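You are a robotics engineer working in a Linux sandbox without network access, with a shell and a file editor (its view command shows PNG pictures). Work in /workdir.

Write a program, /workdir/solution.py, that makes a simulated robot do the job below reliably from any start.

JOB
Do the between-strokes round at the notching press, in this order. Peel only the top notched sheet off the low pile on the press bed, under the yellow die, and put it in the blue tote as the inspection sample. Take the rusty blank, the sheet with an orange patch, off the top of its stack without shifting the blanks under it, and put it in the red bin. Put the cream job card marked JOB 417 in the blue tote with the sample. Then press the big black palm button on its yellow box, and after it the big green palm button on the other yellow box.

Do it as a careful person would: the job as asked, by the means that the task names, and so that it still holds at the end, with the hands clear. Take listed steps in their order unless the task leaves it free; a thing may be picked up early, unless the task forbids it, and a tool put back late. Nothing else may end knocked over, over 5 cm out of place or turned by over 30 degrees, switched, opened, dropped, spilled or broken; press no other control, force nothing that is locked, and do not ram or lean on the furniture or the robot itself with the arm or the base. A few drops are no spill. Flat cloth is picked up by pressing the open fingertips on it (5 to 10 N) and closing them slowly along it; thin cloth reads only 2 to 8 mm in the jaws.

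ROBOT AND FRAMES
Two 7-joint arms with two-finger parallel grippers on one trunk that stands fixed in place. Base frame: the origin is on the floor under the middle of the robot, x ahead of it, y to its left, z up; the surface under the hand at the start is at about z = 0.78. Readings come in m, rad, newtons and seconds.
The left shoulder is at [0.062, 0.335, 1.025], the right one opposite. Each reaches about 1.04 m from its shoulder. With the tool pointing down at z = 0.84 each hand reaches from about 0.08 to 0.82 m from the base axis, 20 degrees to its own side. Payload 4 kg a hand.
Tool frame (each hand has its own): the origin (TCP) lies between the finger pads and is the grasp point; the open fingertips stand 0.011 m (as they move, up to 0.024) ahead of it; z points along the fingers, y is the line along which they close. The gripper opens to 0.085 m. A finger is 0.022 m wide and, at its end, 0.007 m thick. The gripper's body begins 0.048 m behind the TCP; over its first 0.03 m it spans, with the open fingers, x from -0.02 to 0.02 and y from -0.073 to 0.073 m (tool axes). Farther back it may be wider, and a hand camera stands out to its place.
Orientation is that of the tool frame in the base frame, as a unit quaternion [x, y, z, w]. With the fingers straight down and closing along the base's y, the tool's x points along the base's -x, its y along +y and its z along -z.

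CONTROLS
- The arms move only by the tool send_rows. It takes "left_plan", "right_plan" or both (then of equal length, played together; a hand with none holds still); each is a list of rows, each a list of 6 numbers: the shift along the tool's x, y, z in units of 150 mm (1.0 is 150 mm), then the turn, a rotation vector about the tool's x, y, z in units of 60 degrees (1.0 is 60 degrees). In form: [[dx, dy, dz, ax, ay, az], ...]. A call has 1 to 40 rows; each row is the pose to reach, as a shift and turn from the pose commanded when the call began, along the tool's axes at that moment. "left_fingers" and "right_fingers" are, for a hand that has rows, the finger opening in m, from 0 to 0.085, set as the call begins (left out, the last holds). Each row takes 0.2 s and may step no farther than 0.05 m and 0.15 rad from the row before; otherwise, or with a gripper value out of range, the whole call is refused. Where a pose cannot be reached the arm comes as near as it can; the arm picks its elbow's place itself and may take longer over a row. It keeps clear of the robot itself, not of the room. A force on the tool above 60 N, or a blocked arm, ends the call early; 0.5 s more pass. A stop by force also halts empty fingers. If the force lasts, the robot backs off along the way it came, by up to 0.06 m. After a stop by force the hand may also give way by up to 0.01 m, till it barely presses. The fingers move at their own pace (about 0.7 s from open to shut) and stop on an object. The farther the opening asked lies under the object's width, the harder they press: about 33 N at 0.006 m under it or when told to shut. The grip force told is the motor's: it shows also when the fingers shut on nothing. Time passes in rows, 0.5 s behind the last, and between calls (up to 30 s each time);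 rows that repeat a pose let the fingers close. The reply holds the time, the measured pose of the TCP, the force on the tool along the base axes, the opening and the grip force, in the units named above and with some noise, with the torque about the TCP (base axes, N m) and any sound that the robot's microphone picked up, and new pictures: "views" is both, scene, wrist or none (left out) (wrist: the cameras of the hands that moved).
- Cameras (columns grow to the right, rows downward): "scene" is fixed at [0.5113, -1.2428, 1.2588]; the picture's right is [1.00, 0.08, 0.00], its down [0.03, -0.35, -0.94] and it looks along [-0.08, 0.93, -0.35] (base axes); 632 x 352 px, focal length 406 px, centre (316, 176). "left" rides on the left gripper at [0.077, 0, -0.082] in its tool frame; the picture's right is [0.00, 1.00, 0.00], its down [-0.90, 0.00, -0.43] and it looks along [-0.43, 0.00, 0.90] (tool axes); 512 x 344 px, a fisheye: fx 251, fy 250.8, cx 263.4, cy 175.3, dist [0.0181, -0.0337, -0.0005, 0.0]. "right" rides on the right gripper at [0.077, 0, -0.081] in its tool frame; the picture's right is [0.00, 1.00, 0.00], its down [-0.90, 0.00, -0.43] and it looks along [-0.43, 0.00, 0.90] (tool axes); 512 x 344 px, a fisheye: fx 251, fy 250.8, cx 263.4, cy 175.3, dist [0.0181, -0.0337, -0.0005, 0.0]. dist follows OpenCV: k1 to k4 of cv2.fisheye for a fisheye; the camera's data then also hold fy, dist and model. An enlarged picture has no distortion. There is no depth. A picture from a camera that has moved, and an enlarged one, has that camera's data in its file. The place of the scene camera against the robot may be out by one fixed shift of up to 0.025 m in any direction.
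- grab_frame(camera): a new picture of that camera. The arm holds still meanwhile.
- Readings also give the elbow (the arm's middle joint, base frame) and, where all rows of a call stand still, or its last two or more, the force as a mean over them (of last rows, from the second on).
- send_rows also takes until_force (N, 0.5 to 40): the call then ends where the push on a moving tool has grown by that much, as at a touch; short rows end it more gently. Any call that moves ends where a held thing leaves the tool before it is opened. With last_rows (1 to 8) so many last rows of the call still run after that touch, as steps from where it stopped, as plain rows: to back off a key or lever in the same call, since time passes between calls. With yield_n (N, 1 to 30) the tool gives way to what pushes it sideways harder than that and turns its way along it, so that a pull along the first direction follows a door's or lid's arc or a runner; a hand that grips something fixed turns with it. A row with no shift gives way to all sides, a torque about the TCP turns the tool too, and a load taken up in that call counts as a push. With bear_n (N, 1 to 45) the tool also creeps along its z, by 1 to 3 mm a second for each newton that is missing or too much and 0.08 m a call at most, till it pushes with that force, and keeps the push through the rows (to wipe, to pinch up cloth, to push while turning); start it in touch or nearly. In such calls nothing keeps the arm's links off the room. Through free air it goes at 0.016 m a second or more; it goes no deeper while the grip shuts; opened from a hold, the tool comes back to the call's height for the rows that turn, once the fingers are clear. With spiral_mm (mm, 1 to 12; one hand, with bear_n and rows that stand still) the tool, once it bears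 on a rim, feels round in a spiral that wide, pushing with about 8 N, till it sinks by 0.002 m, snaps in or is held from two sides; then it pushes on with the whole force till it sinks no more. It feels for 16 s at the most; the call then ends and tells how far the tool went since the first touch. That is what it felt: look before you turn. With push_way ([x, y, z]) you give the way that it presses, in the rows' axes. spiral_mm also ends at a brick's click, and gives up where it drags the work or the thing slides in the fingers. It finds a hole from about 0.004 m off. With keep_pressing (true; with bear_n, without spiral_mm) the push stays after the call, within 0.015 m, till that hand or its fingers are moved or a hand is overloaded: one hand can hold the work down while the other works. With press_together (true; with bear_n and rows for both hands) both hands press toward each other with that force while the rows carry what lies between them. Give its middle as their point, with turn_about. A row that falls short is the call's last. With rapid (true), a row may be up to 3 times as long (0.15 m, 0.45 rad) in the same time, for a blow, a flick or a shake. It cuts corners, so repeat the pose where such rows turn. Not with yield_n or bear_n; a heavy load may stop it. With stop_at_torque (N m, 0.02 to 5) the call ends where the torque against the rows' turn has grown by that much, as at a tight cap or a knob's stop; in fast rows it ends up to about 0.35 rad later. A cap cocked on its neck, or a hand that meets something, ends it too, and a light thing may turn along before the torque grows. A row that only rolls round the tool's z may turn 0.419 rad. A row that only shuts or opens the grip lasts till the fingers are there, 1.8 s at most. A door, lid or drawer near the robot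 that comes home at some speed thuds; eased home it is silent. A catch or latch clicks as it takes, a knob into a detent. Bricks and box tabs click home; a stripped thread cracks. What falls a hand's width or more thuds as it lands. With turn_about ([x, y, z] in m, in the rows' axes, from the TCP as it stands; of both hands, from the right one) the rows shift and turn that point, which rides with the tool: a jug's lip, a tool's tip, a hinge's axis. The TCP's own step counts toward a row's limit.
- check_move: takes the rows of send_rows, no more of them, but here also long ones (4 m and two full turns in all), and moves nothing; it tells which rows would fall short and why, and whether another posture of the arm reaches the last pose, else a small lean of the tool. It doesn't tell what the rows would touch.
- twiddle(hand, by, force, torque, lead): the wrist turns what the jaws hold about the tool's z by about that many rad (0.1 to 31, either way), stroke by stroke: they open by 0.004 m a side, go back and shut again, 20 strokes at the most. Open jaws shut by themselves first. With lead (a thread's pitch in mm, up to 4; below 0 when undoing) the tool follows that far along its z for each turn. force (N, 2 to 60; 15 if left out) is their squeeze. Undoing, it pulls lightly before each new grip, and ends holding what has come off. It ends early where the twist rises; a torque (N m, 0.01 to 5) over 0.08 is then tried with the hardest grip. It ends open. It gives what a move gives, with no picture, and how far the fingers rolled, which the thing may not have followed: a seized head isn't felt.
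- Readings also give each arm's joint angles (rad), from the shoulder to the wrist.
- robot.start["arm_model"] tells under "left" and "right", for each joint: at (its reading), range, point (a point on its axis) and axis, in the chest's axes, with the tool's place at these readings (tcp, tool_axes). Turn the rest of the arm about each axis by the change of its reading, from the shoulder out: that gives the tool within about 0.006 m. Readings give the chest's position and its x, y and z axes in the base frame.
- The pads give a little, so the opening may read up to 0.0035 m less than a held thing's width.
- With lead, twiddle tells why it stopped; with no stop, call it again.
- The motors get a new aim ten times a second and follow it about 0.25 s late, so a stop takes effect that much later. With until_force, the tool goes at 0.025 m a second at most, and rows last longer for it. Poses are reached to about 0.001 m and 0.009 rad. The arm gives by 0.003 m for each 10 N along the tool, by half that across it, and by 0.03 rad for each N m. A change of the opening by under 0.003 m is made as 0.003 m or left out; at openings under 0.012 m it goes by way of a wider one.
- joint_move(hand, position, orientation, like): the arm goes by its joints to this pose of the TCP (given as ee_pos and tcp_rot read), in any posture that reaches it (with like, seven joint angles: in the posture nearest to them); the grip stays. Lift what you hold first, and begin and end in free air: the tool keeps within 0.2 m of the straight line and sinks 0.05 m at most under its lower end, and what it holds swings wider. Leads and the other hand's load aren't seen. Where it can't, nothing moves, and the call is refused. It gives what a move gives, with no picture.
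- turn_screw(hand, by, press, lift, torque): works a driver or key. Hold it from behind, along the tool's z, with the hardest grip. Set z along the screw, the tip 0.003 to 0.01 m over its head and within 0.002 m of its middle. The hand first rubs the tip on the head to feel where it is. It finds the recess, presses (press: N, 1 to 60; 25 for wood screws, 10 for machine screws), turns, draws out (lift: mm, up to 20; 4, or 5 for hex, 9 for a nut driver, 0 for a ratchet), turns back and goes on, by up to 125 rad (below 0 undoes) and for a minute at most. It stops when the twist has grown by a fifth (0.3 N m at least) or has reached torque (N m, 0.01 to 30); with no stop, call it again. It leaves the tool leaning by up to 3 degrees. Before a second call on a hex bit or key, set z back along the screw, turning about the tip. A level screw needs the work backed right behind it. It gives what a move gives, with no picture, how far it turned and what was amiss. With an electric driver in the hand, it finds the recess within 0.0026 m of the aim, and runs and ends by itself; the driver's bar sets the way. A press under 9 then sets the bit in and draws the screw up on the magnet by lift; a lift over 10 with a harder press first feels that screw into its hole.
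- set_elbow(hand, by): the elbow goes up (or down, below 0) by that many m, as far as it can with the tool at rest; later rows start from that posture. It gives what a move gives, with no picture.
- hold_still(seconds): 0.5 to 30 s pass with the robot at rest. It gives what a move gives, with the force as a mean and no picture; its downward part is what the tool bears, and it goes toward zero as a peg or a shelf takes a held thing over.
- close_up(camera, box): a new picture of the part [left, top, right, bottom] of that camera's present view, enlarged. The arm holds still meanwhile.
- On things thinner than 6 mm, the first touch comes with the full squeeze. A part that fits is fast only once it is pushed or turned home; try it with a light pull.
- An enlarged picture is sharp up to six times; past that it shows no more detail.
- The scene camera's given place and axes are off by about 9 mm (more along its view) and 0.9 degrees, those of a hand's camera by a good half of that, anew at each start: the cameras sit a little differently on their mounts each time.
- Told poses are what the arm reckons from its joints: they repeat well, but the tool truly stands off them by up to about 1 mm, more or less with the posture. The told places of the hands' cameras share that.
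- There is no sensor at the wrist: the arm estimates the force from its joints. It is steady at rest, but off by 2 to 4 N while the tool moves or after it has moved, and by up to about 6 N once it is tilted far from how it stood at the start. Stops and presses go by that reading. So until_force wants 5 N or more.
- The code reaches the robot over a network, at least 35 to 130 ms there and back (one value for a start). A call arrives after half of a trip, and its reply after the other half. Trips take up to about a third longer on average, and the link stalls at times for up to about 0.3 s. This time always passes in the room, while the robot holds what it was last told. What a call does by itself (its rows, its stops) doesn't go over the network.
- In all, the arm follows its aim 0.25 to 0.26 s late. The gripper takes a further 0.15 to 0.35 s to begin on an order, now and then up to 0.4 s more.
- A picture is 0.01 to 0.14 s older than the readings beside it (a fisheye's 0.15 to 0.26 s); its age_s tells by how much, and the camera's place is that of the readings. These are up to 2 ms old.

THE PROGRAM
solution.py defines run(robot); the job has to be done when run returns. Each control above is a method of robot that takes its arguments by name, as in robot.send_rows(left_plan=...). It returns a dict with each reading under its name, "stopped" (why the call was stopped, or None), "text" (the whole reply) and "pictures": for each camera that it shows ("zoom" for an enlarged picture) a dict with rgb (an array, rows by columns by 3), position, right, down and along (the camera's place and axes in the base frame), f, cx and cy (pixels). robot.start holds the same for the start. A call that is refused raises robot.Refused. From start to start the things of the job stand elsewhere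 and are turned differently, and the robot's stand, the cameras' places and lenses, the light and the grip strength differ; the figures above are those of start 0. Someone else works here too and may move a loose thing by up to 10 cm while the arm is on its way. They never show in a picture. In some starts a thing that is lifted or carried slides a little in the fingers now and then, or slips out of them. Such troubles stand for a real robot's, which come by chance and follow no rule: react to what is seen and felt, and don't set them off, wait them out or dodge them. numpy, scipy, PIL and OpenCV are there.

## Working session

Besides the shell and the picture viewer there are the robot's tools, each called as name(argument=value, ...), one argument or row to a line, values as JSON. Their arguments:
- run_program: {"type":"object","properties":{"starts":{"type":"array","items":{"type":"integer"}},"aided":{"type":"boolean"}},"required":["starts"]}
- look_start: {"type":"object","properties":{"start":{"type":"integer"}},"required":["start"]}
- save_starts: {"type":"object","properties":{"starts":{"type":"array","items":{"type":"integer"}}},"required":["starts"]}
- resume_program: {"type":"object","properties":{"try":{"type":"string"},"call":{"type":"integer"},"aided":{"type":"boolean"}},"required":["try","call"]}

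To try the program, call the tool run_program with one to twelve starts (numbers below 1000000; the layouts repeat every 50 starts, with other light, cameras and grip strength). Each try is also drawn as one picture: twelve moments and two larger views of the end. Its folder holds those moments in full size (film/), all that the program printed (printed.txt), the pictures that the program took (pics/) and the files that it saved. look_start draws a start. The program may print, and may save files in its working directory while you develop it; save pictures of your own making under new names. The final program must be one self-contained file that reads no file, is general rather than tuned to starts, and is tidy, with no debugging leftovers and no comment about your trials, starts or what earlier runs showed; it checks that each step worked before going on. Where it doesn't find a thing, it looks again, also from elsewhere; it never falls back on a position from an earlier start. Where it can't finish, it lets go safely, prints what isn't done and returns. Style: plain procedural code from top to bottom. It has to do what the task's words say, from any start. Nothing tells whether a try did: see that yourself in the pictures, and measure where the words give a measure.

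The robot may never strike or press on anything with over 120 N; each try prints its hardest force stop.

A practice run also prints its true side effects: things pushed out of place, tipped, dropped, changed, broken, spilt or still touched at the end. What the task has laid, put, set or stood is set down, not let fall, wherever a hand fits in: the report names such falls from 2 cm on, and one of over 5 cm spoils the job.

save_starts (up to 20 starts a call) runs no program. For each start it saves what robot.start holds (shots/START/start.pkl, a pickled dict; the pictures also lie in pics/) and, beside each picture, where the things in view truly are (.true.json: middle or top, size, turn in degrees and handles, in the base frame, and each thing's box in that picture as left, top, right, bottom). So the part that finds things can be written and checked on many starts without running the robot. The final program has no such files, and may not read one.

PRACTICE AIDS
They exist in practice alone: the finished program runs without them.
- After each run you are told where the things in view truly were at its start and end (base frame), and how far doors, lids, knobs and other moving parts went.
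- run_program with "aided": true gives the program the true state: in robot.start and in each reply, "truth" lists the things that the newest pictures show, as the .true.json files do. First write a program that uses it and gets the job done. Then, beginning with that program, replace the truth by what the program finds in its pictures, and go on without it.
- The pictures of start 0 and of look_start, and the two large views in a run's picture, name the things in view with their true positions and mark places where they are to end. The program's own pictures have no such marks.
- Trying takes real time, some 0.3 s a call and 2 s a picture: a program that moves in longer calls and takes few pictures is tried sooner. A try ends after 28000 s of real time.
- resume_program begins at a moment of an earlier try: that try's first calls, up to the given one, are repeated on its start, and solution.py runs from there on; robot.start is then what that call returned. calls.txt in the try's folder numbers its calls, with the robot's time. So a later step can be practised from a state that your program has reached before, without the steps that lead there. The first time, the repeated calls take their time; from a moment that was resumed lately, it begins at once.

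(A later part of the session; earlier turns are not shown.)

```bash
cd /workdir; cat src/p3.py | head -520
```

```text
# ---------------------------------------------------------------- taking a flat thing

def facing(flat, angle):
    """The flat's centre, its own heading nearest to angle, and its size along and across that."""
    at, long_side = places[flat["name"]]
    quarters = round((angle - long_side) / 90)
    length, width = flat["size"][::-1] if quarters % 2 else flat["size"]
    return at, long_side + 90 * quarters, length, width


def grip_pose(grip, far_edge, angle, tilt, pitch=None, spare=0.0):
    """Tool pose with the flat tilted up about its far edge and the pads sloping by pitch.

    The near edge rests on the lower pad and the upper fingertip on the flat's face,
    with the jaws spare wider than that.
    """
    pads = tilted(angle, tilt if pitch is None else pitch)
    skew = np.radians(grip["skew"])
    along, across = pads @ [np.cos(skew), np.sin(skew), 0], pads[:, 2] * grip["roll"]
    gape = 0.0 if pitch is None else grip["depth"] * np.tan(np.radians(pitch - tilt))
    near_edge = far_edge + tilted(angle, tilt) @ [-grip["length"], grip["offset"], 0]
    tip = near_edge + pads @ [grip["depth"] - 0.011 * abs(np.sin(skew)), 0.012 * np.sin(skew), (gape - spare) / 2]
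    return tip - along * tip_ahead(gape), np.column_stack([np.cross(across, along), across, along])


def jaw_gape(grip):
    return grip["depth"] * np.tan(np.radians(grip["pitch"])) + JAW_PLAY


def view_pose(flat, at, angle):
    """Pose from which the hand's camera sees the whole flat, also once it is slid out."""
    back = facing(flat, angle)[2] / 2 + flat["standoff"]
    return at - back * heading(angle) + 0.11 * UP, camera_up(angle, flat["lean"])


def slide_pose(flat, at, angle):
    """Pose that puts both fingertips on the flat, well over its support."""
    rotation = camera_up(angle, flat["lean"])
    return at + flat["spot"] * heading(angle) - rotation @ [-0.011, 0, tip_ahead(flat["spread"])], rotation


def pinch_way(grip, at, angle):
    """Poses from the side of the overhanging flat to the pinch."""
    pinch = grip_pose(grip, at + heading(angle) * grip["length"] / 2, angle, 0, grip["pitch"], JAW_PLAY)
    back = pinch[0] - (grip["depth"] + 0.01) * tilted(angle, grip["pitch"])[:, 0] + 0.005 * UP
    return [(back + 0.09 * UP, pinch[1]), (back, pinch[1]), raised(pinch, 0.005), pinch]


def standing_way(grip, at, angle):
    """Poses that stand the pinched flat on its far edge at this place and then take it deeper."""
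    stand = grip_pose(grip, at - 0.002 * UP, angle, 90)
    return [grip_pose(grip, at + 0.03 * UP, angle, 68), raised(stand, 0.03), stand,
            raised(stand, grip["depth"] - grip["hold"])]


def taking_way(flat, grip, remaining):
    """The poses to look at the flat, slide it by remaining and take hold of it, and their clearance."""
    at, angle, _, _ = facing(flat, grip["angle"])
    view, slide = view_pose(flat, at, angle), slide_pose(flat, at, angle)
    back = -remaining * heading(angle)
    pinch = [raised(view, 0.04)] + pinch_way(grip, at + back, angle)
    stand = standing_way(grip, at, angle) if grip["hold"] > grip["depth"] else []
    gap = min(clearance([view, slide, (slide[0] + back, slide[1])], flat["spread"], target="bench"),
              clearance(between(view, pinch, 0.03, 0.3) + stand, jaw_gape(grip)))
    return [view, slide] + pinch + stand, gap


def grip_choices(flat, wanted, remaining):
    """(cost, grip, way) of the pinches at one edge that keep clear; off its middle only where that is cheaper."""
    _, angle, length, width = facing(flat, wanted)
    choices = []
    for skew, roll in itertools.product((0, 20, 40, 60), (1, -1)):
        cheapest = np.inf
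        for offset, pitch in itertools.product((0, -0.1, 0.1, -0.2, 0.2, -0.3, 0.3), flat["pitches"]):
            cost = 0.004 * (pitch - flat["pitches"][0]) ** 3 + 0.05 * skew + 6 * abs(offset)
            if cost < cheapest:
                grip = dict(angle=angle, length=length, width=width, depth=flat["depth"], hold=flat["hold"],
                            pitch=pitch, roll=roll, skew=skew * roll, offset=offset * width)
                way, gap = taking_way(flat, grip, remaining)
                if cost + crowding(gap) < cheapest:
                    cheapest = cost + crowding(gap)
                    choices.append((cheapest, grip, way))
    return choices


def plan_grip(flat, box, angles, remaining):
    """The easiest grip, if any, with its hand and way, with which the flat can also be set down in the box."""
    choices = [choice for angle in angles for choice in grip_choices(flat, angle, remaining)]
    best = np.inf, None, None
    for (cost, grip, way), hand in itertools.product(sorted(choices, key=lambda choice: choice[0]), SIDE):
        way = [overhead(hand, way[0])] + way
        arm = postures(hand, way) if cost + 1.8 < best[0] and hand in flat["hands"] else []
        placings = plan_placings(dict(grip, hand=hand), box) if arm and cost + arm[0][0] + 1.2 < best[0] else []
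        if placings and cost + arm[0][0] + placings[0][0] < best[0]:
            best = cost + arm[0][0] + placings[0][0], dict(grip, hand=hand), way
    note("GRIP", best[1] and [best[1][k] for k in "hand angle pitch roll skew offset".split()], best[0])
    return best[1:]


def lies_near(name, place, distance, turn=8):
    at, angle = places[name]
    return np.linalg.norm(at - place[0]) < distance and abs(least_turn(angle - place[1])) < turn


def inspect(flat):
    """Measure the flat, and the boxes near it, from close by."""
    hand = flat["hands"][0]
    at, angle, _, _ = facing(flat, 0)
    view = raised(view_pose(flat, at, angle), 0.02)
    use_only(hand)
    travel(hand, [overhead(hand, view), view])
    locate([look(hand)], (TOTE, BIN))
    move(hand, [view])
    find_at_home(look(hand), flat, angle)


def approach(flat, box):
    """Bring a hand to where it sees the flat closely; returns a grip that suits things as they lie now."""
    name = flat["name"]
    for _ in range(4):
        planned = places[name]
        grip, way = plan_grip(flat, box, flat["edges"], flat["slide"])
        if not grip:
            inspect(flat)
            continue
        hand = grip["hand"]
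        use_only(hand)
        travel(hand, way)
        locate([look(hand)], [TOTE, BIN] + [CARD] * (flat is CARD))
        way, gap = taking_way(flat, grip, flat["slide"])
        if not lies_near(name, planned, 0.03) or gap < 0.001:
            continue
        move(hand, way[:1], fingers=flat["spread"])
        if not find_at_home(look(hand), flat, grip["angle"]):
            search(name, flat, flat["hands"])
        elif taking_way(flat, grip, flat["slide"])[1] > 0.001:
            return grip
    raise RuntimeError(f"no way was found to take the {name}")


def slide_to(hand, flat, now, goal, angle):
    """Press the fingertips on the flat and draw it to the goal, turning it from one heading to the other."""
    at = places[flat["name"]][0]
    pose = slide_pose(flat, at, now)
    end = slide_pose(flat, goal + flat["lag"] * (goal - at) / np.linalg.norm(goal - at), angle)
    propped = 0.025 * ("fallen" in flat)
    move(hand, [(pose[0] - 0.03 * heading(now) + 0.04 * UP, pose[1]), raised(pose, 0.01 + propped)], settle=2)
    touch(hand, pose, 0.005 + propped, 0.006)
    push = dict(bear_n=flat["press"], push_way=(pose[1].T @ -UP).tolist(), settle=2)
    send(hand, [(tool(hand)[0], pose[1])], **push)
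    send(hand, [(tool(hand)[0] + end[0] - pose[0], end[1])], step=0.004, **push)
    send(hand, [(tool(hand)[0] + 0.025 * UP, end[1])], step=0.015, settle=0)


def draw_out(flat, grip):
    """Slide the flat until it squarely overhangs the support on which it lay at home; tells whether it does."""
    hand, name = grip["hand"], flat["name"]
    for _ in range(6):
        angle = grip["angle"]
        goal = grip["home"] - flat["slide"] * heading(angle)
        at, now, _, _ = facing(flat, angle)
        along, across, _ = np.abs((at - goal) @ turned(UP, angle))
        if along < 0.0025 and across < flat["leeway"] and abs(now - angle) < 4:
            return True
        slide_to(hand, flat, now, goal, angle)
        move(hand, [view_pose(flat, grip["home"], angle)])
        remember(name, goal + 0.3 * (at - goal), places[name][1] + 0.8 * (angle - now))
        view = look(hand)
        locate([view], (TOTE, BIN))
        if not find_flat(view, flat, angle, NEAR) and not find_astray(view, flat, grip):
            break
        if flat is CARD:
            follow_cork(view, grip)
    return False


def pinch_up(flat, grip):
    """Close the jaws on the overhanging edge and tilt the flat up into them; tells whether it is held."""
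    hand, (at, angle, length, _) = grip["hand"], facing(flat, grip["angle"])
    way = pinch_way(grip, at, angle)
    move(hand, [raised(tool(hand), 0.04)] + way[:2], fingers=jaw_gape(grip))
    move(hand, way[2:3], step=0.01)
    # The upper fingertip holds the flat down, or the closing jaws would squirt it away.
    sink = touch(hand, way[3], 0.003, 0.007) - flat["preload"]
    pressed = raised(way[3], sink)
    send(hand, [pressed], settle=2)
    send(hand, [pressed], start=pressed, fingers=0, settle=2)
    far_edge, pitch = at + heading(angle) * length / 2, grip["pitch"]
    if flat["name"] == CARD["name"]:
        # Tilted slowly, the card would push its light block along.
        arc = [grip_pose(grip, far_edge + 0.02 * UP - 0.008 * heading(angle), angle, pitch)]
        call("send_rows", **{hand + "_plan": as_rows(pressed, arc * 3)}, rapid=True)
    else:
        arc = [grip_pose(grip, far_edge + 0.004 * share * heading(angle) + (1 - share) * sink * UP,
                         angle, pitch * share, pitch) for share in np.arange(1, 17) / 16]
        stopped = send(hand, arc, start=pressed) or ""
        if "left the tool" in stopped and opening(hand) > flat["thickest"]:  # it has only shifted in the jaws
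            send(hand, [pose for pose in arc[:-1] if pose[0][2] > tool(hand)[0][2]] + arc[-1:])
    if holding(hand) and opening(hand) < flat["thickest"]:
        return take_deeper(grip)
    if opening(hand) >= flat["thickest"]:
        send(hand, arc[len(arc) // 4:][::-1], step=0.01)
    send(hand, [tool(hand)], fingers=jaw_gape(grip), settle=3)
    send(hand, [(tool(hand)[0] + way[1][0] - way[3][0], way[1][1]), way[0]], step=0.015)
    return False


def take_deeper(grip):
    """Stand a flat that is pinched by little on its support and take a deeper hold; tells whether it is held."""
    hand, way = grip["hand"], standing_way(grip, grip["home"], grip["angle"])
    if grip["hold"] > grip["depth"] and not send(hand, way[:2]) and holding(hand):
        lower(hand, way[2], 0.019, 0.002)
        send(hand, [tool(hand)], fingers=JAW_PLAY, settle=3)
        send(hand, way[3:], step=0.01)
        send(hand, [tool(hand)], fingers=0, settle=3)
    return holding(hand)


def find_again(flat, grip):
    """Measure the flat on its support; tells whether it is there and faces the way that the grip needs."""
    hand, home, angle = grip["hand"], grip["home"], grip["angle"]
    pose = view_pose(flat, home, angle)
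    use_only(hand)
    travel(hand, [overhead(hand, pose), pose] + pinch_way(grip, home - flat["slide"] * heading(angle), angle))
    move(hand, [pose], fingers=flat["spread"])
    view = look(hand)
    found = find_astray(view, flat, grip)
    if found and flat is CARD:
        follow_cork(view, grip)
    return found and facing(flat, angle)[2] == grip["length"]


# ---------------------------------------------------------------- fetching a flat that fell on the bench

def fallen(flat):
    """The flat as it is to be found and handled on the bench."""
    return dict(flat, fallen=True, top=BENCH + 0.002, least=0.85, hands=list(SIDE), standoff=0.047, lean=75,
                spread=min(flat["size"][1] - 0.026, 0.085), spot=0, slide=0, leeway=0.003)


def room_for(flat, centres, angles):
    """How far the flat keeps from anything on the bench when it lies at these places with these headings."""
    feet = [block for thing in (TOTE, BIN, CORK, CARD) if thing["name"] != flat["name"] for block in footprint(thing)]
    rim = np.array([point for point in itertools.product(np.linspace(-0.5, 0.5, 13), repeat=2) if 0.5 in np.abs(point)])
    along, across = (rim * flat["size"]).T[..., None]
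    outlines = along * heading(angles).T[..., None, :] + across * heading(angles + 90).T[..., None, :]
    return distances(centres[..., None, :] + outlines + 0.006 * UP, fixtures("bench") + feet).min(axis=-1)


def sweep_gap(flat, start, end):
    """How closely the flat, once under way, passes anything on the bench between two places."""
    count = int(np.linalg.norm(end[0] - start[0]) / 0.012) + 1
    return room_for(flat, *(np.linspace(last, first, count, endpoint=False) for first, last in zip(start, end))).min()


def can_turn(start, end):
    """Whether a drag is long enough for its turn: a flat follows the fingers round only while it slides."""
    return abs(end[1] - start[1]) < 4 + 450 * np.linalg.norm(end[0] - start[0])


def plan_drag(flat, start, end):
    """The easiest hand, if any, with its stance, side of the flat and way, to slide it between two places."""
    best = np.inf, None
    for shift, share, lean, side in itertools.product((0, -0.25, 0.25), (1, 0.6), (75, 62, 88), (0, 90, 180, 270)):
        stance = dict(flat, lean=lean, spread=share * flat["spread"], spot=shift * flat["size"][side // 90 % 2])
        ends = [slide_pose(stance, at, angle + side) for at, angle in (start, end)]
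        cost = 6 * abs(shift) + 3 * (1 - share) + 0.03 * abs(lean - flat["lean"])
        if cost < best[0]:
            cost += crowding(clearance(between(ends[0], ends, 0.02, 0.2), stance["spread"], target="bench"))
        for hand in SIDE:
            way = [overhead(hand, ends[0]), *ends]
            arm = postures(hand, way) if cost < best[0] else []
            if arm and cost + arm[0][0] < best[0]:
                best = cost + arm[0][0], (hand, stance, side, way)
    return best[1]


def waypoints(flat, start, goal):
    """The goal, then the places from which it is hardly harder to reach than from the start, the easiest first.

    The effort spreads out from the goal over a grid of places and headings; narrow passages add to it.
    """
    middle = np.array([places["black"][0][0] - 0.11, (start[0][1] + goal[0][1]) / 2, flat["top"]])
    field = level_grid(middle, 0, (0.34, abs(start[0][1] - goal[0][1]) + 0.22), 0.01)
    turns = least_turn(goal[1] - start[1] + np.arange(0, 180, 4))
    gaps = np.stack([room_for(flat, field, start[1] + turn) for turn in turns], -1)
    toll = np.where(gaps < -0.005, np.inf, 1 + 200 * np.maximum(0.012 - gaps, 0))
    toll[0] = toll[:, 0] = np.inf
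    first, last = [(*np.unravel_index(np.linalg.norm(field - at, axis=2).argmin(), field.shape[:2]), k)
                   for at, k in ((start[0], np.abs(turns).argmin()), (goal[0], 0))]
    effort, steps = np.full(toll.shape, np.inf), np.ones((3, 3, 3))
    effort[last] = steps[1, 1] = 0
    for _ in range(120):
        effort = np.minimum(effort, toll + minimum_filter(effort, footprint=steps, mode="wrap"))
    cells = np.argwhere(effort < effort[first] + 6)
    stops = [(field[i, j], start[1] + turns[k]) for i, j, k in cells[np.argsort(effort[tuple(cells.T)])]]
    return [(goal[0], start[1] + turns[0])] + [stop for stop in stops if np.linalg.norm(stop[0] - start[0]) > 0.02]


def next_drag(flat, goal):
    """The next place on the flat's way to the goal, and the drag to it."""
    start = places[flat["name"]]
    stops = [stop for stop in waypoints(flat, start, goal) if can_turn(start, stop)]
    gap_to = functools.cache(lambda i: sweep_gap(flat, start, stops[i]))
    for margin in (0.006, 0, -0.005):
        for i in itertools.islice((i for i in range(len(stops)) if gap_to(i) > margin), 0, 60, 3):
            drag = plan_drag(flat, start, stops[i])
            if drag:
                return stops[i], drag
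    raise RuntimeError(f"the fallen {flat['name']} cannot be slid to the bench's edge")


def edge_grip(flat, box):
    """A place between the palm buttons where a corner of the flat stands out over the bench, and a grip for it.

    The hand comes from beyond the bench's far edge, and its upper fingertip bears just inside that edge.
    """
    name, (at, now) = flat["name"], places[flat["name"]]
    edge = (places["black"][0] + places["green"][0]) / 2 * [1, 1, 0] + [BENCH_EDGE - 0.007, 0, flat["top"]]
    for hand, nearest, pitch, aside in itertools.product(("right", "left"), (0, 1), flat["pitches"][-4:],
                                                         (0.02, 0, 0.04)):
        side = SIDE[hand]
        angle = -120 * side
        end = now + sorted((least_turn(angle + turn - now) for turn in (0, 90)), key=abs)[nearest]
        places[name] = at, end
        _, _, length, width = facing(flat, angle)
        grip = dict(hand=hand, angle=angle, length=length, width=width, depth=flat["depth"], hold=flat["hold"],
                    pitch=pitch, roll=side, skew=20 * side, offset=0.2 * width * side)
        inward = [length / 2 - flat["depth"] / np.cos(np.radians(pitch)), (0.005 - 0.2 * width) * side, 0]
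        goal = places[name] = edge - [0, aside * side, 0] + turned(UP, angle) @ inward, end
        way, gap = taking_way(flat, grip, 0)
        places[name] = at, now
        if gap > 0.002 and sweep_gap(flat, goal, goal) > 0.004 and postures(hand, way) and plan_placings(grip, box):
            return goal, dict(grip, home=goal[0])
    raise RuntimeError(f"there is no room to take the fallen {name}")


def fetch(hand, flat, box):
    """Find the flat on the bench and slide it to the edge; returns a grip for it there."""
    name, view = flat["name"], look(hand)
    if not locate([view], [flat]):
        view = search(name, flat, flat["hands"])
    locate([view], (CORK, TOTE, BIN))
    goal, grip = edge_grip(flat, box)
    for _ in range(20):
        if lies_near(name, goal, 0.02, 4):
            return grip
        stop, (hand, stance, side, way) = next_drag(flat, goal)
        note("FETCH", places[name], goal, stop, hand, side, stance["lean"], stance["spread"], grip["hand"])
        use_only(hand)
        travel(hand, way)
        move(hand, way[:1], fingers=stance["spread"])
        slide_to(hand, stance, places[name][1] + side, stop[0], stop[1] + side)
        remember(name, *stop)
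        locate([search(name, flat, [hand] + flat["hands"])], (CORK, TOTE, BIN))
    raise RuntimeError(f"the fallen {name} would not slide")


# ---------------------------------------------------------------- setting it down

def placing_way(grip, box, quarter, tilt):
    """Poses from above the box to the flat's far edge on its floor, and the way out."""
    grip = dict(grip, depth=grip["hold"])
    at, long_side = places[box["name"]]
    angle = long_side + 90 * quarter
    reach = min(box["floor"][quarter % 2] / 2 - 0.007, grip["length"] / 2 + 0.05)
    slack = (box["floor"][1 - quarter % 2] - grip["width"]) / 2 - 0.008
    aside = np.clip(grip["skew"] * 0.0008, -slack, slack)
    far_edge = at * [1, 1, 0] + (BENCH + 0.004) * UP + reach * heading(angle) + aside * heading(angle + 90)
    entry = far_edge - min(0.035, reach) * heading(angle)
    steep = max(tilt, 80)
    above, down = grip_pose(grip, entry, angle, steep), grip_pose(grip, far_edge, angle, tilt)
    out = down[0] - (grip["depth"] + 0.015) * tilted(angle, tilt)[:, 0], down[1]
    return [raised(above, 1.17 - above[0][2]), raised(above, box["top"] - BENCH + 0.025), raised(above, 0.05),
            raised(down, 0.035), down, out, raised(out, 0.1)]


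def plan_placings(grip, box):
    """(cost, grip as the flat will lie, side of the box, tilt), cheapest first."""
    flipped = dict(grip, roll=-grip["roll"], skew=-grip["skew"], offset=-grip["offset"])
    options = []
    for quarter, (extra, held) in itertools.product(range(4), ((0, grip), (1, flipped))):
        along, across = box["floor"][::-1] if quarter % 2 else box["floor"]
        if grip["length"] > along - 0.01 or grip["width"] > across - 0.02:
            continue
        costs = {}
        for tilt in range(34, 83, 4):
            way = placing_way(held, box, quarter, tilt)
            costs[tilt] = tilt / 40 + crowding(min(clearance(between(way[1], way[2:5], 0.02, 0.1), 0),
                                                   clearance(between(way[4], way[4:], 0.02, 0.1), 0.016)))
        for tilt in sorted(costs, key=costs.get)[:4:3]:
            arm = np.isfinite(costs[tilt]) and postures(grip["hand"], placing_way(held, box, quarter, tilt))
            if arm:
                options.append((costs[tilt] + extra + arm[0][0], held, quarter, tilt))
    return sorted(options, key=lambda option: option[0])


def shows(view, box):
    """Whether the view shows the box well, or enough of it to bear out where it was last seen."""
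    return bool(locate([view], [box])) or any(quality > 0.2 and lies_near(box["name"], place, 0.007, 2)
                                              for quality, *place in blocks_in(view, box))


def hover(grip, box, options):
    """Bring the held flat over the box, wherever that stands now; returns the placing way."""
    hand, name = grip["hand"], box["name"]
    for _ in range(4):
        planned = places[name]
        if not options:
            raise RuntimeError(f"the {name} is out of reach")
        _, held, quarter, tilt = options[0]
        note("PUT", quarter, tilt, held["roll"] == grip["roll"], [round(float(o[0]), 2) for o in options])
        travel(hand, placing_way(held, box, quarter, tilt))
        if not shows(look(hand), box):
            search(name, box, [hand])
            travel(hand, placing_way(held, box, quarter, tilt))
        if lies_near(name, planned, 0.02):
            return placing_way(held, box, quarter, tilt)
        options = plan_placings(grip, box)
    raise RuntimeError(f"the {name} would not stay in its place")


def set_down(hand, way):
    """Stand the held flat on its far edge, leaning over, and let it go; it may have slid out a little."""
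    move(hand, way[1:4], settle=0)
    lift = lower(hand, way[4], 0.033, 0.006)
    send(hand, [tool(hand)], fingers=0.016, settle=3)
    move(hand, [raised(pose, max(lift, 0)) for pose in way[5:]], step=0.015)
    move(hand, way[:1])


def carry(flat, grip, box, options):
    """Lift the held flat clear and set it down in the box; tells whether it stayed in the jaws until there."""
    hand, grip["carried off"] = grip["hand"], True
    for _ in range(3):
        try:
            rise(hand, -heading(grip["angle"]) * (0.02 if flat is SHEET else 0))
            set_down(hand, hover(grip, box, options))
            return True
        except RuntimeError:
            note("TROUBLE", _sys.exc_info()[1])
            if not holding(hand):
                at, angle = places[box["name"]]
                inside = np.all(np.abs((tool(hand)[0] - at) @ turned(UP, angle))[:2] < np.divide(box["mouth"], 2))
                grip["carried off"] = np.linalg.norm(tool(hand)[0] - grip["home"]) > 0.18
                rise(hand)
                return inside
    raise RuntimeError(f"the {flat['name']} could not be set down")


def seen_in(hand, flat, box):
    """Look for the flat in the box, from elsewhere too if need be."""
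    if lies_in(look(hand), flat, box):
        return True
    for pitch in (70, 100):
        travel(hand, [(places[box["name"]][0] + 0.2 * UP, camera_up(0, pitch))])
        if lies_in(look(hand), flat, box):
            return True
    return False


def transfer(thing, box):
    """Take the flat thing, and only that, set it down in the box and see that it lies there."""
    flat, grip = thing, approach(thing, box)
    grip["home"], grip["angle"], _, _ = facing(flat, grip["angle"])
    for _ in range(8):
        state["grip"] = grip
        if draw_out(flat, grip):
            options = plan_placings(grip, box)
            if pinch_up(flat, grip) and carry(flat, grip, box, options) and seen_in(grip["hand"], thing, box):
                return
        if not find_again(flat, grip):
            flat = fallen(thing)
            grip = fetch(grip["hand"], flat, box)
            if not find_again(flat, grip):
                break
    raise RuntimeError(f"the {flat['name']} slipped and could not be taken again")


# ---------------------------------------------------------------- the palm buttons

def button_poses(colour):
    """Poses to look at the button and to touch it with the shut fingers, turned clear of the boxes."""
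    top = places[colour][0] * [1, 1, 0] + (BUTTON_TOP + tip_ahead(0)) * UP
    angle = max((0, 30, -30, 60, -60, 90, -90), key=lambda angle: min(
        clearance([(top - 0.008 * UP, camera_up(angle, 90))], 0, target=colour), 0.02))
    return (top - 0.02 * heading(angle) + 0.12 * UP, camera_up(angle, 90)), (top, camera_up(angle, 90))


def push_home(hand, top):
    """Press down in small steps until the button has clicked and sinks no more; tells whether it clicked."""
    aim = raised(top, 0.006)
    move(hand, [raised(top, 0.05), aim], fingers=0, settle=4)
    idle = state["reply"][hand + "_wrist_force"][2]
    clicked = False
    for depth in np.arange(0.002, 0.028, 0.003):
        height = tool(hand)[0][2]
        stopped = send(hand, [raised(top, -depth)], start=aim)
        aim = raised(top, -depth)
        clicked = clicked or "click" in state["reply"]["text"]
        force = state["reply"][hand + "_wrist_force"][2] - idle
        if stopped or force > 45 or clicked and force > 10 and height - tool(hand)[0][2] < 0.001:
            break
    send(hand, [raised(top, 0.03)], step=0.02, start=None if stopped else aim)
    return clicked


def press_button(colour):
    hand = "left" if places[colour][0][1] > 0 else "right"
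    use_only(hand)
    for _ in range(3):
        view, top = button_poses(colour)
        travel(hand, [overhead(hand, view), view, top])
        move(hand, [view], fingers=0.085)
        if colour not in locate([look(hand)], (TOTE, BIN, BUTTON_BOX)):
            search(colour, BUTTON_BOX, [hand])
        elif push_home(hand, button_poses(colour)[1]):
            rise(hand)
            return
    raise RuntimeError(f"the {colour} palm button did not click")
```

```bash
cd /workdir; sed -n 520,560p src/p3.py; cat src/p2a.py; cat dev/mk.sh; cat src/shim.py
```

```text
    raise RuntimeError(f"the {colour} palm button did not click")


# ---------------------------------------------------------------- the round

def let_go():
    """Lay whatever a hand still holds on the bare bench, and take both hands up."""
    for hand in SIDE:
        rise(hand)
        if holding(hand) and "grip" in state:
            spot = dict(name=hand + " spot", top=BENCH + 0.04, floor=(0.22, 0.22))
            for _, held, quarter, tilt in plan_placings(state["grip"], spot)[:1]:
                way = placing_way(held, spot, quarter, tilt)
                travel(hand, way)
                set_down(hand, way)


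def run(robot):
    state.clear()
    places.clear()
    state.update(robot=robot, reply=robot.start, mounts={hand: np.zeros(6) for hand in SIDE})
    steps = [("the notched sheet into the blue tote", transfer, SHEET, TOTE),
             ("the rusty blank into the red bin", transfer, BLANK, BIN),
             ("the job card into the blue tote", transfer, CARD, TOTE),
             ("pressing the black palm button", press_button, "black"),
             ("pressing the green palm button", press_button, "green")]
    try:
        survey()
        while steps:
            _, action, *things = steps[0]
            action(*things)
            del steps[0]
        print("The round is done.")
    except (RuntimeError, robot.Refused) as trouble:
        note("FAILED", trouble)
        print(f"Stopped: {trouble}. Not done: {'; '.join(step[0] for step in steps)}.")
        try:
            let_go()
        except (RuntimeError, robot.Refused) as further:
            print(f"The hands could not be cleared: {further}.")
# ---------------------------------------------------------------- cameras

def project(view, points):
    """Pixels of base-frame points in a hand camera's fisheye picture."""
    x, y, z = np.moveaxis((points - view["at"]) @ view["axes"], -1, 0)
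    radius = np.hypot(x, y) + 1e-9
    angle = np.minimum(np.arctan2(radius, z), 1.4)
    scale = angle * np.polyval([*view["dist"][::-1], 1], angle ** 2) / radius
    return np.stack([view["cx"] + view["f"] * x * scale, view["cy"] + view["fy"] * y * scale], -1) - 0.5


def on_level(view, pixels, height):
    """Points where the rays through these pixels meet a level plane."""
    offset = (pixels + 0.5 - [view["cx"], view["cy"]]) / [view["f"], view["fy"]]
    angle = bent = np.linalg.norm(offset, axis=-1, keepdims=True) + 1e-9
    for _ in range(8):
        angle = bent / np.polyval([*view["dist"][::-1], 1], angle ** 2)
    rays = np.concatenate([offset / bent * np.sin(angle), np.cos(angle)], -1) @ view["axes"].T
    return view["at"] + rays * (height - view["at"][2]) / np.minimum(rays[..., 2:], -0.05)


def sample(view, image, points):
    """Values of an image at a two-dimensional array of base-frame points."""
    return cv2.remap(image, project(view, points).astype(np.float32), None, cv2.INTER_LINEAR)


def remounted(view, mount):
    """The view with its camera shifted and turned on its mount."""
    at, axes = view["told"]
    return dict(view, at=at + axes @ mount[:3], axes=axes @ Rotation.from_rotvec(mount[3:]).as_matrix())


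def white_balanced(rgb):
    """The picture without its colour cast, judged by its grayish pixels."""
    grayish = rgb[(np.ptp(rgb, axis=2) < 0.3 * rgb.max(axis=2)) & (rgb.min(axis=2) > 30) & (rgb.max(axis=2) < 245)]
    cast = np.median(grayish / grayish.mean(axis=1, keepdims=True), axis=0) if len(grayish) else 1
    return np.minimum(rgb / cast, 255)


def as_view(hand, picture):
    """A picture with its camera's place, and a mask of what the lens and the fingers leave clear."""
    told = np.array(picture["position"]), np.column_stack([picture[axis] for axis in ("right", "down", "along")])
    view = remounted(dict(picture, told=told), state["mounts"][hand])
    view["raw"] = np.asarray(picture["rgb"], np.float32)
    view["rgb"] = white_balanced(view["raw"])
    clear = np.zeros(view["rgb"].shape[:2], np.uint8)
    cv2.circle(clear, (round(view["cx"]), round(view["cy"])), round(0.98 * view["f"]), 1, -1)
    at, rotation = tool(hand)
    for *ball, radius in hand_balls(opening(hand))[11:]:
        centre = at + rotation @ ball
        size = view["f"] * (radius + 0.005) / np.linalg.norm(centre - view["at"])
        cv2.circle(clear, project(view, centre).round().astype(int), round(size), 0, -1)
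    view["clear"] = cv2.erode(clear, np.ones((5, 5)), borderValue=0).astype(np.float32)
    return view


def look(hand):
    call("hold_still", seconds=0.5)
    return as_view(hand, call("grab_frame", camera=hand)["pictures"][hand])


def level_grid(centre, angle, size, step):
    """Points of a level rectangle; rows run along the heading, columns to its left."""
    along, across = [np.arange(-side / 2, side / 2, step) for side in size]
    return centre + along[:, None, None] * heading(angle) + across[None, :, None] * heading(angle + 90)


def summit(before, peak, after):
    """Where a parabola through three neighbouring values peaks, in steps from the middle one."""
    return np.clip(0.5 * (before - after) / min(before - 2 * peak + after, -1e-9), -1, 1)


# ---------------------------------------------------------------- calibrating the hand cameras

def bench_grid(hand):
    return level_grid(np.array([0.42, 0.35 * SIDE[hand], BENCH]), 0, (0.6, 1.1), 0.0015)


def bench_pattern(view, grid):
    """The mottling of the bare bench at these points, and where it can be seen."""
    rgb = sample(view, view["rgb"], grid)
    gray = np.log(rgb.mean(axis=2) + 8)
    bare = (rgb.max(axis=2) < 170) & (np.ptp(rgb, axis=2) < 0.25 * rgb.max(axis=2) + 10)
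    bare &= (sample(view, view["clear"], grid) > 0.99) & (np.linalg.norm(grid - view["at"], axis=2) < 0.62)
    bare = cv2.erode(bare.astype(np.float32), np.ones((9, 9)))
    smooth = cv2.GaussianBlur(gray * bare, (0, 0), 6) / (cv2.GaussianBlur(bare, (0, 0), 6) + 1e-6)
    return np.clip(cv2.GaussianBlur(gray, (0, 0), 1) - smooth, -0.1, 0.1) * bare, bare


def bare_spot(hand, views):
    """The middle of the widest stretch of bare bench on this hand's side."""
    grid = bench_grid(hand)
    bare = cv2.GaussianBlur(np.max([bench_pattern(view, grid)[1] for view in views], axis=0)
                            * (np.abs(grid[..., 0] - 0.43) < 0.16), (0, 0), 50)
    handy = (np.abs(grid[..., 0] - 0.43) < 0.03) & (np.abs(grid[..., 1] * SIDE[hand] - 0.42) < 0.28)
    return grid.reshape(-1, 3)[np.argmax(bare * handy)]


def bench_matches(views, grid):
    """For each pair of views, the pairs of pixels at which both show the same spot of the bench."""
    half, reach = 16, 12
    edge, matches = half + reach, []
    patterns = [(view, *bench_pattern(view, grid)) for view in views]
    for (one, first, first_bare), (other, second, second_bare) in itertools.combinations(patterns, 2):
        shared = cv2.blur(first_bare * second_bare, (2 * half, 2 * half)) > 0.75
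        spots = []
        for i, j in np.argwhere(shared[edge:-edge:16, edge:-edge:16]) * 16 + edge:
            score = cv2.matchTemplate(second[i - edge:i + edge + 1, j - edge:j + edge + 1],
                                      first[i - half:i + half + 1, j - half:j + half + 1], cv2.TM_CCOEFF_NORMED)
            a, b = np.unravel_index(score.argmax(), score.shape)
            if score[a, b] > 0.55 and 0 < min(a, b) and max(a, b) < 2 * reach:
                shift = [a - reach + summit(*score[a - 1:a + 2, b]), b - reach + summit(*score[a, b - 1:b + 2]), 0]
                spots.append([grid[i, j], grid[i, j] + 0.0015 * np.array(shift)])
        spots = np.reshape(spots, (-1, 2, 3))
        matches.append((one, project(one, spots[:, 0]), other, project(other, spots[:, 1])))
    return matches


def calibrate(hand, views):
    """Find the camera's true seat, with which its views of the bench agree; tells at how many spots they do."""
    mount = state["mounts"][hand]
    for tolerances in ((0.004, 0.001), (0.0007,)):
        matches = bench_matches([remounted(view, mount) for view in views], bench_grid(hand))

        def gaps(trial):
            apart = [on_level(remounted(one, trial), first, BENCH) - on_level(remounted(other, trial), second, BENCH)
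                     for one, first, other, second in matches]
            return np.r_[np.concatenate(apart)[:, :2].ravel(), trial * [0.1, 0.1, 0.1, 0.05, 0.05, 0.05]]

        for tolerance in tolerances:
            fit = least_squares(gaps, mount, loss="cauchy", f_scale=tolerance, x_scale=0.005, ftol=1e-5)
            mount = fit.x
    state["mounts"][hand] = mount
    note("MOUNT", hand, 1000 * mount[:3], np.degrees(mount[3:]), np.sum(np.hypot(*fit.fun[:-6].reshape(-1, 2).T) < 0.001), len(fit.fun) // 2)
    return np.sum(np.hypot(*fit.fun[:-6].reshape(-1, 2).T) < 0.001)


#!/bin/bash
cd /workdir/src
case $1 in
 dev) cat p1.py p2a.py p2b.py p3.py shim.py $2 > ../solution.py;;
 final) cat p1.py p2a.py p2b.py p3.py | grep -v '^ *note(' > ../solution.py;;
esac


import builtins as _b, json as _json, sys as _sys
np.set_printoptions(precision=4, suppress=True, linewidth=200)
_LOG = open("log.txt", "w")
def note(*a): _b.print(*a, file=_LOG, flush=True)
_call = call
_N = [0]; _TRUTH = {}; _LAST = {}; _SEEN = {}
def call(control, **a):
    f = _sys._getframe(1); chain = []
    while f and f.f_code.co_name != "run": chain.append(f.f_code.co_name); f = f.f_back
    try: r = _call(control, **a)
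    except Exception as e:
        note("   REFUSED", control, str(e)[:200]); raise
    _N[0] += 1
    if control == "hold_still": return r
    h = a.get("hand") or a.get("camera") or ("left" if "left_plan" in a else "right")
    if h not in SIDE: h = "right"
    heard = [l for l in r["text"].split("\n") if l.startswith("heard")]
    note("%3d %5.1f %s %-10s" % (_N[0], r["clock"], h[0], control[:10]), "<".join(chain[:3]), np.array(r[h + "_ee_pos"]), "F", np.array(r[h + "_wrist_force"]), "w", r[h + "_width"], r[h + "_grip_force"],
         np.array(r[h + "_joint angles"]).round(2) if control in ("joint_move", "send_rows") else "", (r["stopped"] or "").split(": ")[-1][:28], *heard)
    if "truth" in r and 0.0003 < r[h + "_width"] < 0.005:
        p, R = tool(h); ts = [t for t in r["truth"] if t["name"] in ("job card", "notched sheet", "rusty blank")]
        if ts:
            t = min(ts, key=lambda t: np.linalg.norm(t["centre"] - p)); note("      HELD", t["name"], (R.T @ (t["centre"] - p)).round(3))
    if "truth" in r: _SEEN.update({(t["name"], round(t["centre"][2], 2) if 0 else 0): t for t in sorted(r["truth"], key=lambda t: t["centre"][2])})
    if "truth" in r and control in ("grab_frame", "close_up"):
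        _TRUTH[_N[0]] = dict(who=chain[:4], truth=r["truth"]); _json.dump(_TRUTH, open("truth.json", "w"))
        for n in ("dispatch tote", "reject bin", "job card", "notched sheet", "rusty blank", "sanding block"):
            ts = [t for t in r["truth"] if t["name"] == n]
            if ts:
                t = max(ts, key=lambda t: t["centre"][2])
                if n in _LAST and np.linalg.norm(np.subtract(t["centre"], _LAST[n])) > 0.003: note("      TRUE", n, t["centre"], t["yaw"], "tilt", t["tilt"])
                _LAST[n] = t["centre"]
    return r

_remember = remember
def remember(name, at, angle):
    _remember(name, at, angle)
    t = _SEEN.get(({"blue tote": "dispatch tote", "red bin": "reject bin", "black": "black palm button", "green": "green palm button"}.get(name, name), 0))
    if t: note("      ERR", name, (1000 * (at - t["centre"])[:2]).round(1), round((angle - t.get("yaw", angle) + 45) % 90 - 45, 1))
```

```bash
cd /workdir; cat src/p2b.py; ls runs | tail -15; cat dev/seq.py
```

```text
# ---------------------------------------------------------------- recognising things

def coloured(rgb, colour):
    red, green, blue = np.moveaxis(rgb, -1, 0)
    if colour == "blue":
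        return blue > np.maximum(1.17 * red, 1.1 * green) + 6
    if colour == "red":
        return (red > 1.45 * green + 8) & (green < 1.35 * blue + 8)
    if colour == "yellow":
        return (np.minimum(red, green) > 1.17 * blue + 8) & (red > 0.9 * green) & (red < 1.35 * green + 5)
    if colour == "tan":
        return (red > 1.13 * blue + 8) & (green > 0.65 * red)
    if colour == "green":
        return green > np.maximum(1.1 * red, blue) + 5
    if colour == "orange":
        return (red > np.maximum(green, blue) + 14) & (blue > 0.5 * red) & (red > 110)
    neutral = np.ptp(rgb, axis=-1) < 0.22 * rgb.max(axis=-1) + 8
    if colour == "black":
        return neutral & (green < red + 10) & (green < 200)
    return neutral & (green > {"white": 150, "pale": 90}[colour])


def patches(view, colour):
    """Outlines, in pixels, of the picture's patches of one colour."""
    mask = (coloured(cv2.GaussianBlur(view["rgb"], (0, 0), 0.7), colour) * view["clear"]).astype(np.uint8)
    return [line[:, 0] for line in cv2.findContours(mask, cv2.RETR_EXTERNAL, cv2.CHAIN_APPROX_NONE)[0]
            if cv2.contourArea(line) > 40]


def extents(view, block, pose):
    """How far the block's colour reaches, at least and at most, in each direction on the level of its top."""
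    corners = np.array([[1, 1], [1, -1], [-1, -1], [-1, 1]]) / 2
    axes = turned(UP, pose[2])[:2, :2].T
    top, foot = [pose[:2] + corners * np.subtract(block[part], 2 * block["rounding"]) @ axes
                 for part in ("size", "foot")]
    eye = view["at"]
    foot = eye[:2] + (foot - eye[:2]) * (eye[2] - block["top"]) / (eye[2] - block["bottom"])
    whole = np.vstack([top, foot])
    return [(points @ DIRECTIONS).max(axis=0) + block["rounding"]
            for points in (whole if block is BUTTON_BOX else top, whole)]


def fit_block(view, block, pose, points, true_edge, own):
    """(quality, centre of the top, heading) of the block whose silhouette fits the outline points.

    Silhouettes are compared by how far they reach in each direction. Directions in which the
    outline is cut off by the fingers or the picture's border do not count, shaded sides only half.
    """
    for margin in (0.02, 0.008, 0):
        if not own.any():
            return 0, None, None
        reach = points[own] @ DIRECTIONS
        seen, counts = reach.max(axis=0), true_edge[own][reach.argmax(axis=0)]
        fit = least_squares(lambda trial: (np.clip(seen, *extents(view, block, trial)) - seen) * counts, pose,
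                            loss="cauchy", f_scale=0.003, x_scale=[0.01, 0.01, 5], max_nfev=20)
        pose = fit.x
        top, whole = extents(view, block, pose)
        own = (points @ DIRECTIONS - whole).max(axis=1) < margin
    merit = np.where(whole - top < 0.005, 2, 1.5) * np.exp(-(fit.fun / 0.005) ** 2) - 1
    return np.mean(counts * merit), np.r_[pose[:2], block["top"]], pose[2]


def blocks_in(view, block):
    """The best fit of the block to each patch of its colour that is about its size and on the bench."""
    lines = patches(view, block["colour"])
    pixels = np.concatenate(lines + [np.zeros((0, 2), int)])
    patch = np.repeat(np.arange(len(lines)), [len(line) for line in lines])
    points = on_level(view, pixels, block["top"])[:, :2]
    true_edge = cv2.erode(view["clear"], np.ones((5, 5)))[pixels[:, 1], pixels[:, 0]] > 0
    farthest = places["black"][0][0] + 0.03 if "black" in places else 0.75
    fits = []
    for i in range(len(lines)):
        centre, sides, angle = cv2.minAreaRect(points[patch == i].astype(np.float32))
        share = np.prod(sides) / np.prod(block["size"])
        if 0.15 < centre[0] < farthest and abs(centre[1]) < 1 and (0.05 if block is CORK else 0.3) < share < 3:
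            fits.append(max((fit_block(view, block, np.array([*centre, angle + turn]), points, true_edge, patch == i)
                             for turn in (0, 45, 90, 135)), key=lambda fit: fit[0]))
    return [fit for fit in fits if fit[0] > 0]


def edge_contrasts(view, centre, angle, size, reach):
    """Contrast along the near, far, right and left edge of a bright rectangle, for each shift in mm."""
    grid = level_grid(centre, angle, np.add(size, 2 * reach), 0.001)
    gray = cv2.GaussianBlur(sample(view, view["rgb"].mean(axis=2), grid), (0, 0), 1)
    along, across = np.gradient(gray) * (sample(view, view["clear"], grid) > 0.99)
    (n, m), span = np.round(np.multiply(size, 1000)).astype(int), round(2000 * reach) - 1
    edges = [(along, (m - 16, 1), 0, m // 2), (-along, (m - 16, 1), n, m // 2),
             (across, (1, n - 16), n // 2, 0), (-across, (1, n - 16), n // 2, m)]
    return np.array([cv2.blur(np.sign(slope) * np.sqrt(np.abs(slope)), window)[i:i + span, j:j + span]
                     for slope, window, i, j in edges])


def fit_edges(view, centre, angle, size, weights, reach, turns):
    """(contrast of each edge, centre, heading) of the bright rectangle that fits best near a place."""
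    best = (-np.inf,)
    for turn in turns:
        contrasts = edge_contrasts(view, centre, angle + turn, size, reach)
        score = np.tensordot(weights, contrasts, 1)
        i, j = np.add(np.unravel_index(score[1:-1, 1:-1].argmax(), score[1:-1, 1:-1].shape), 1)
        if score[i, j] > best[0]:
            shift = 0.001 * np.array([i + summit(*score[i - 1:i + 2, j]), j + summit(*score[i, j - 1:j + 2])]) - reach
            best = score[i, j], contrasts[:, i, j], centre + turned(UP, angle + turn)[:, :2] @ shift, angle + turn
    return best[1:]


def dome_colour(view, at):
    """The colour of the palm button on the yellow box at this place, if it is green or black."""
    rgb = sample(view, view["rgb"], level_grid(at * [1, 1, 0] + 0.853 * UP, 0, (0.02, 0.02), 0.002))
    return next((colour for colour in ("green", "black") if coloured(rgb, colour).mean() > 0.7), None)


def brightness(view, at):
    """How bright the picture is about this place; in glare that nears the limit of 255, rust hardly shows."""
    return np.median(sample(view, view["raw"], level_grid(at, 0, (0.06, 0.06), 0.004)))


def blanks_in(view):
    """(quality, centre, heading) of each steel sheet at the stack's height that has an orange patch.

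    Where glare hides the patch, the stack behind the control box is known by its outline alone.
    """
    spots, fits = [], []
    for line in patches(view, "orange"):
        patch = on_level(view, line, BLANK["top"])
        ring = patch.mean(axis=0) + 0.045 * heading(np.arange(0, 360, 10)).T
        if (0.02 < np.ptp(patch, axis=0).max() < 0.08
                and coloured(sample(view, view["rgb"], ring[None]), "pale").mean() > 0.85):
            spots.append(patch.mean(axis=0))
    if "black" in places:
        behind = places["black"][0] * [1, 1, 0] + [0.17, 0.25, BLANK["top"]]
        spots += [behind] if brightness(view, behind) > 240 else []
    for spot in spots:
        if np.linalg.norm(spot - view["at"]) < 0.7:
            contrasts, at, angle = fit_edges(view, spot, 0, BLANK["size"][::-1], (1, 1, 1, 1), 0.03, range(-90, 90, 3))
            fits.append((contrasts.mean() / 6, at, angle + 90))
    return fits


def piles_in(view):
    """(quality, centre, heading) of the top sheet on the press bed, which lies beyond the two buttons."""
    if not {"black", "green"} <= set(places):
        return []
    bed = (places["black"][0] + places["green"][0]) / 2 * [1, 1, 0] + [0.28, 0, SHEET["top"]]
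    if np.linalg.norm(bed - view["at"]) > 0.8:
        return []
    # The lower sheets fan out towards the robot, so the top one lies at the far end of the pile's outline.
    size = np.add(SHEET["size"][::-1], (0.014, 0.005))
    contrasts, at, angle = fit_edges(view, bed, 0, size, (1, 1, 1, 1), 0.05, range(-30, 31, 2))
    return [(contrasts.mean() / 4, at + 0.007 * heading(angle), angle + 90)]


def strays_in(view, flat):
    """(quality, centre, heading) of the flat if it lies on the stretch of bench below the camera."""
    middle = np.array([places["black"][0][0] - 0.12, view["at"][1], flat["top"]])
    contrasts, at, angle = fit_edges(view, middle, 0, flat["size"], (1, 1, 1, 1), 0.21, range(-90, 90, 3))
    note("STRAY", contrasts)
    return [(np.sort(contrasts)[:3].mean() / 4, at, angle)]


def fits_in(view, thing):
    if thing is SHEET:
        return piles_in(view)
    if thing is BLANK:
        return blanks_in(view)
    return strays_in(view, thing) if "fallen" in thing else blocks_in(view, thing)


def remember(name, at, angle):
    """Note a thing's place, with its heading on the same half turn as before."""
    before = places.get(name, (at, angle))[1]
    places[name] = at, before + least_turn(angle - before)


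def locate(views, things):
    """Note the places of those of the things that the views show well; returns their names."""
    found = set()
    for thing in things:
        best = {}
        for view in views:
            for quality, at, angle in fits_in(view, thing):
                name = dome_colour(view, at) if thing is BUTTON_BOX else thing["name"]
                if name and quality > best.get(name, (thing["least"],))[0]:
                    best[name] = quality, at, angle
        for name, (_, at, angle) in best.items():
            note("QUALITY", name, _)
            remember(name, at, angle)
        found |= set(best)
    return found


def masked(view, at, angle, size):
    """The view without what a level rectangle covers."""
    outline = project(view, level_grid(at, angle, size, 0.002)).reshape(-1, 2).astype(np.int32)
    return dict(view, clear=cv2.fillConvexPoly(view["clear"].copy(), cv2.convexHull(outline), 0))


def find_flat(view, flat, angle, ends, reach=0.035, turn=12):
    """Measure the flat closely about where it is expected, by its sides and its near or far end or both."""
    at, angle, length, width = facing(flat, angle)
    contrasts, at, found = fit_edges(view, at, angle, (length, width), (*ends, 0.5, 0.5), reach,
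                                     range(-turn, turn + 1))
    note("EDGES", contrasts)
    if np.max(ends * contrasts[:2]) < 2.2 or contrasts[2:].max() < 1:
        return False
    remember(flat["name"], at, places[flat["name"]][1] + found - angle)
    return True


def find_at_home(view, flat, angle):
    """Measure the flat where it lies squarely on its support; of a sheet only the far end is surely its own."""
    found = locate([view], [TOTE, BIN] + [SHEET] * (flat is SHEET))
    return find_flat(view, flat, angle, NEAR if flat is CARD else FAR, 0.015 if flat["name"] in found else 0.035)


def find_by_rust(view, home, angle):
    """Measure the blank around its rust patch, first by what juts out beyond the outline of its stack."""
    name, grid = BLANK["name"], level_grid(home - 0.02 * heading(angle), angle, (0.15, 0.17), 0.002)
    raw = cv2.GaussianBlur(sample(view, view["raw"], grid), (0, 0), 1)
    tint = raw[..., 0] - raw[..., 2]
    patch = grid[(raw[..., 0] > 110) & (tint > np.median(tint) + 16)]
    if len(patch) < 20:
        return False
    rust, beyond = np.median(patch, axis=0), masked(view, home, angle, np.add(BLANK["size"][::-1], 0.012))
    for part, ends, turn in ((beyond, BOTH, 90), (view, NEAR, 12), (view, FAR, 12)):
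        remember(name, rust, angle + 90)
        if find_flat(part, BLANK, angle, ends, 0.016, turn):
            along, across, _ = np.abs((rust - places[name][0]) @ turned(UP, places[name][1]))
            if along < 0.018 and across < 0.009:
                return True
    return False


def find_astray(view, flat, grip):
    """Measure the flat where it lies out of place on its support."""
    name, home, angle = flat["name"], grip["home"], grip["angle"]
    if flat is BLANK and brightness(view, home) < 252:
        return find_by_rust(view, home, angle)
    if flat is SHEET or flat is BLANK:
        # If it was carried off, an edge no farther out than the foot of its pile belongs to another sheet.
        remember(name, home - 0.03 * heading(angle), angle + 90)
        return find_flat(view, flat, angle, NEAR) and (not grip.get("carried off")
                                                       or np.linalg.norm(places[name][0] - home) > 0.028)
    contrasts, *place = fit_edges(view, home, 0, flat["size"], (1, 1, 1, 1), 0.07, range(-90, 90, 3))
    remember(name, *place)
    return np.sort(contrasts)[1] > 2.5 and find_flat(view, flat, angle, BOTH, 0.015)


def follow_cork(view, grip):
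    """Take the card's home from its light block, which may have shifted, if enough of that shows beside the card."""
    at, angle = places[CARD["name"]]
    for quality, centre, side in blocks_in(masked(view, at, angle, np.add(CARD["size"], 0.006)), CORK):
        if quality > 0.3 and np.linalg.norm(centre - at) < 0.06:
            note("CORK", quality, centre - grip["home"], (side - grip["angle"] + 45) % 90 - 45)
            grip["home"] = np.r_[centre[:2], CARD["top"]]
            grip["angle"] += (side - grip["angle"] + 45) % 90 - 45


def lies_in(view, flat, box):
    """Whether the view shows the flat in the box.

    It is told from glare by its sharp outline, and the card from the sheet by its print or its tinted edge.
    """
    at, angle = places[box["name"]]
    grid = level_grid(at * [1, 1, 0] + (BENCH + 0.005) * UP, angle, box["floor"], 0.002)
    rgb, near = cv2.GaussianBlur(sample(view, view["rgb"], grid), (0, 0), 1.5), np.ones((5, 5))
    clear = sample(view, view["clear"], grid) > 0.99
    pale = (coloured(rgb, "pale") & clear).astype(np.uint8)
    outline = (pale > cv2.erode(pale, None)) & (cv2.erode(clear.astype(np.uint8), near) > 0)
    if not outline.any() or np.median(cv2.morphologyEx(rgb.min(axis=2), cv2.MORPH_GRADIENT, near)[outline]) < 32:
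        return False
    if flat is CARD:
        raw = sample(view, view["raw"], grid)
        ink = cv2.morphologyEx(raw.mean(axis=2), cv2.MORPH_BLACKHAT, near)
        edge = cv2.morphologyEx(cv2.GaussianBlur(raw[..., 0] - raw[..., 2], (0, 0), 1), cv2.MORPH_GRADIENT, near)
        inner, innermost = [cv2.erode(pale, near, iterations=count, borderValue=0) > 0 for count in (2, 3)]
        note("IN BOX card", np.sum(ink[inner] > 25), np.sum(edge[innermost] > 10))
        return np.sum(ink[inner] > 25) > 20 or np.sum(edge[innermost] > 10) > 100
    note("IN BOX", cv2.erode(pale, near).sum() * 0.002 ** 2 / np.prod(flat["size"]))
    return cv2.erode(pale, near).sum() * 0.002 ** 2 > 0.18 * np.prod(flat["size"])


# ---------------------------------------------------------------- looking around

def look_from(hand, outlook):
    """The view from there, or from where the hand is if it finds no way there."""
    x, y, z, angle, pitch = outlook
    rise(hand)
    for joints in route(hand, [(np.array([x, y * SIDE[hand], z]), camera_up(angle * SIDE[hand], pitch))]):
        joints_to(hand, joints)
    return look(hand)


def search(name, thing, hands):
    """Look from one place after another, first near where it last was, until a view shows the thing; returns that."""
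    tries = list(itertools.product(hands, OUTLOOKS))
    if name in places:
        x, y, _ = places[name][0]
        nearby = [(hand, (np.clip(x - 0.05, 0.28, 0.55), y * SIDE[hand], 1.17, 0, 80)) for hand in hands]
        tries = [(hand, outlook) for hand, outlook in nearby if outlook[1] > -0.2][:1] + tries
    for hand, outlook in tries:
        use_only(hand)
        view = look_from(hand, outlook)
        if name in locate([view], [thing]):
            return view
    raise RuntimeError(f"the {name} {'palm button ' * (thing is BUTTON_BOX)}was not found")


def survey():
    """Calibrate both hand cameras over a bare spot of the bench, and find everything."""
    views = {hand: [as_view(hand, state["robot"].start["pictures"][hand])] for hand in SIDE}
    for hand in SIDE:
        send(hand, [tool(hand)], fingers=0.016)
        views[hand] += [look_from(hand, outlook) for outlook in OUTLOOKS[:2]]
        spot = bare_spot(hand, views[hand])
        places[hand + " spot"] = spot, 90
        poses = [(spot + height * UP, camera_up(angle, 90))
                 for height, angle in ((0.35, 80), (0.17, 80), (0.17, 0), (0.17, -80), (0.35, -80))]
        travel(hand, poses)
        for pose in poses:
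            move(hand, [pose])
            views[hand].append(look(hand))
        travel(hand, [rest_pose(hand)])
        if calibrate(hand, views[hand]) < 40:
            print(f"The {hand} camera could be calibrated only roughly.")
    views = [remounted(view, state["mounts"][hand]) for hand in SIDE for view in views[hand]]
    for name, thing in (("black", BUTTON_BOX), ("green", BUTTON_BOX),
                        *((thing["name"], thing) for thing in (TOTE, BIN, CARD, BLANK, SHEET))):
        if name not in places and name not in locate(views, [thing]):
            search(name, thing, SIDE)


094_start333
094_start356
094_start357
094_start378
094_start386
095_start1093
095_start1094
095_start1095
095_start1096
095_start1097
095_start1098
095_start1099
095_start1100
095_start1101
095_start1102
import sys,glob,json,numpy as np
d='/workdir/runs/'+sys.argv[1]; lo=float(sys.argv[2]); hi=float(sys.argv[3])
pics=[json.load(open(f))|{'n':f.split('/')[-1][:-5]} for f in sorted(glob.glob(d+'/pics/*.json'))][3:]
k=0; out=[]
for l in open(d+'/calls.txt'):
    n,t,_,c=l.split()[:4]; s=f"{n}:{t}{c[0]}"
    if c=='grab_frame':
        s+=f"[{pics[k]['n']} {np.round(pics[k]['position'],2)}]\n"; k+=1
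    if lo<float(t)<hi and c!='hold_still': out.append(s)
print(' '.join(out))
```

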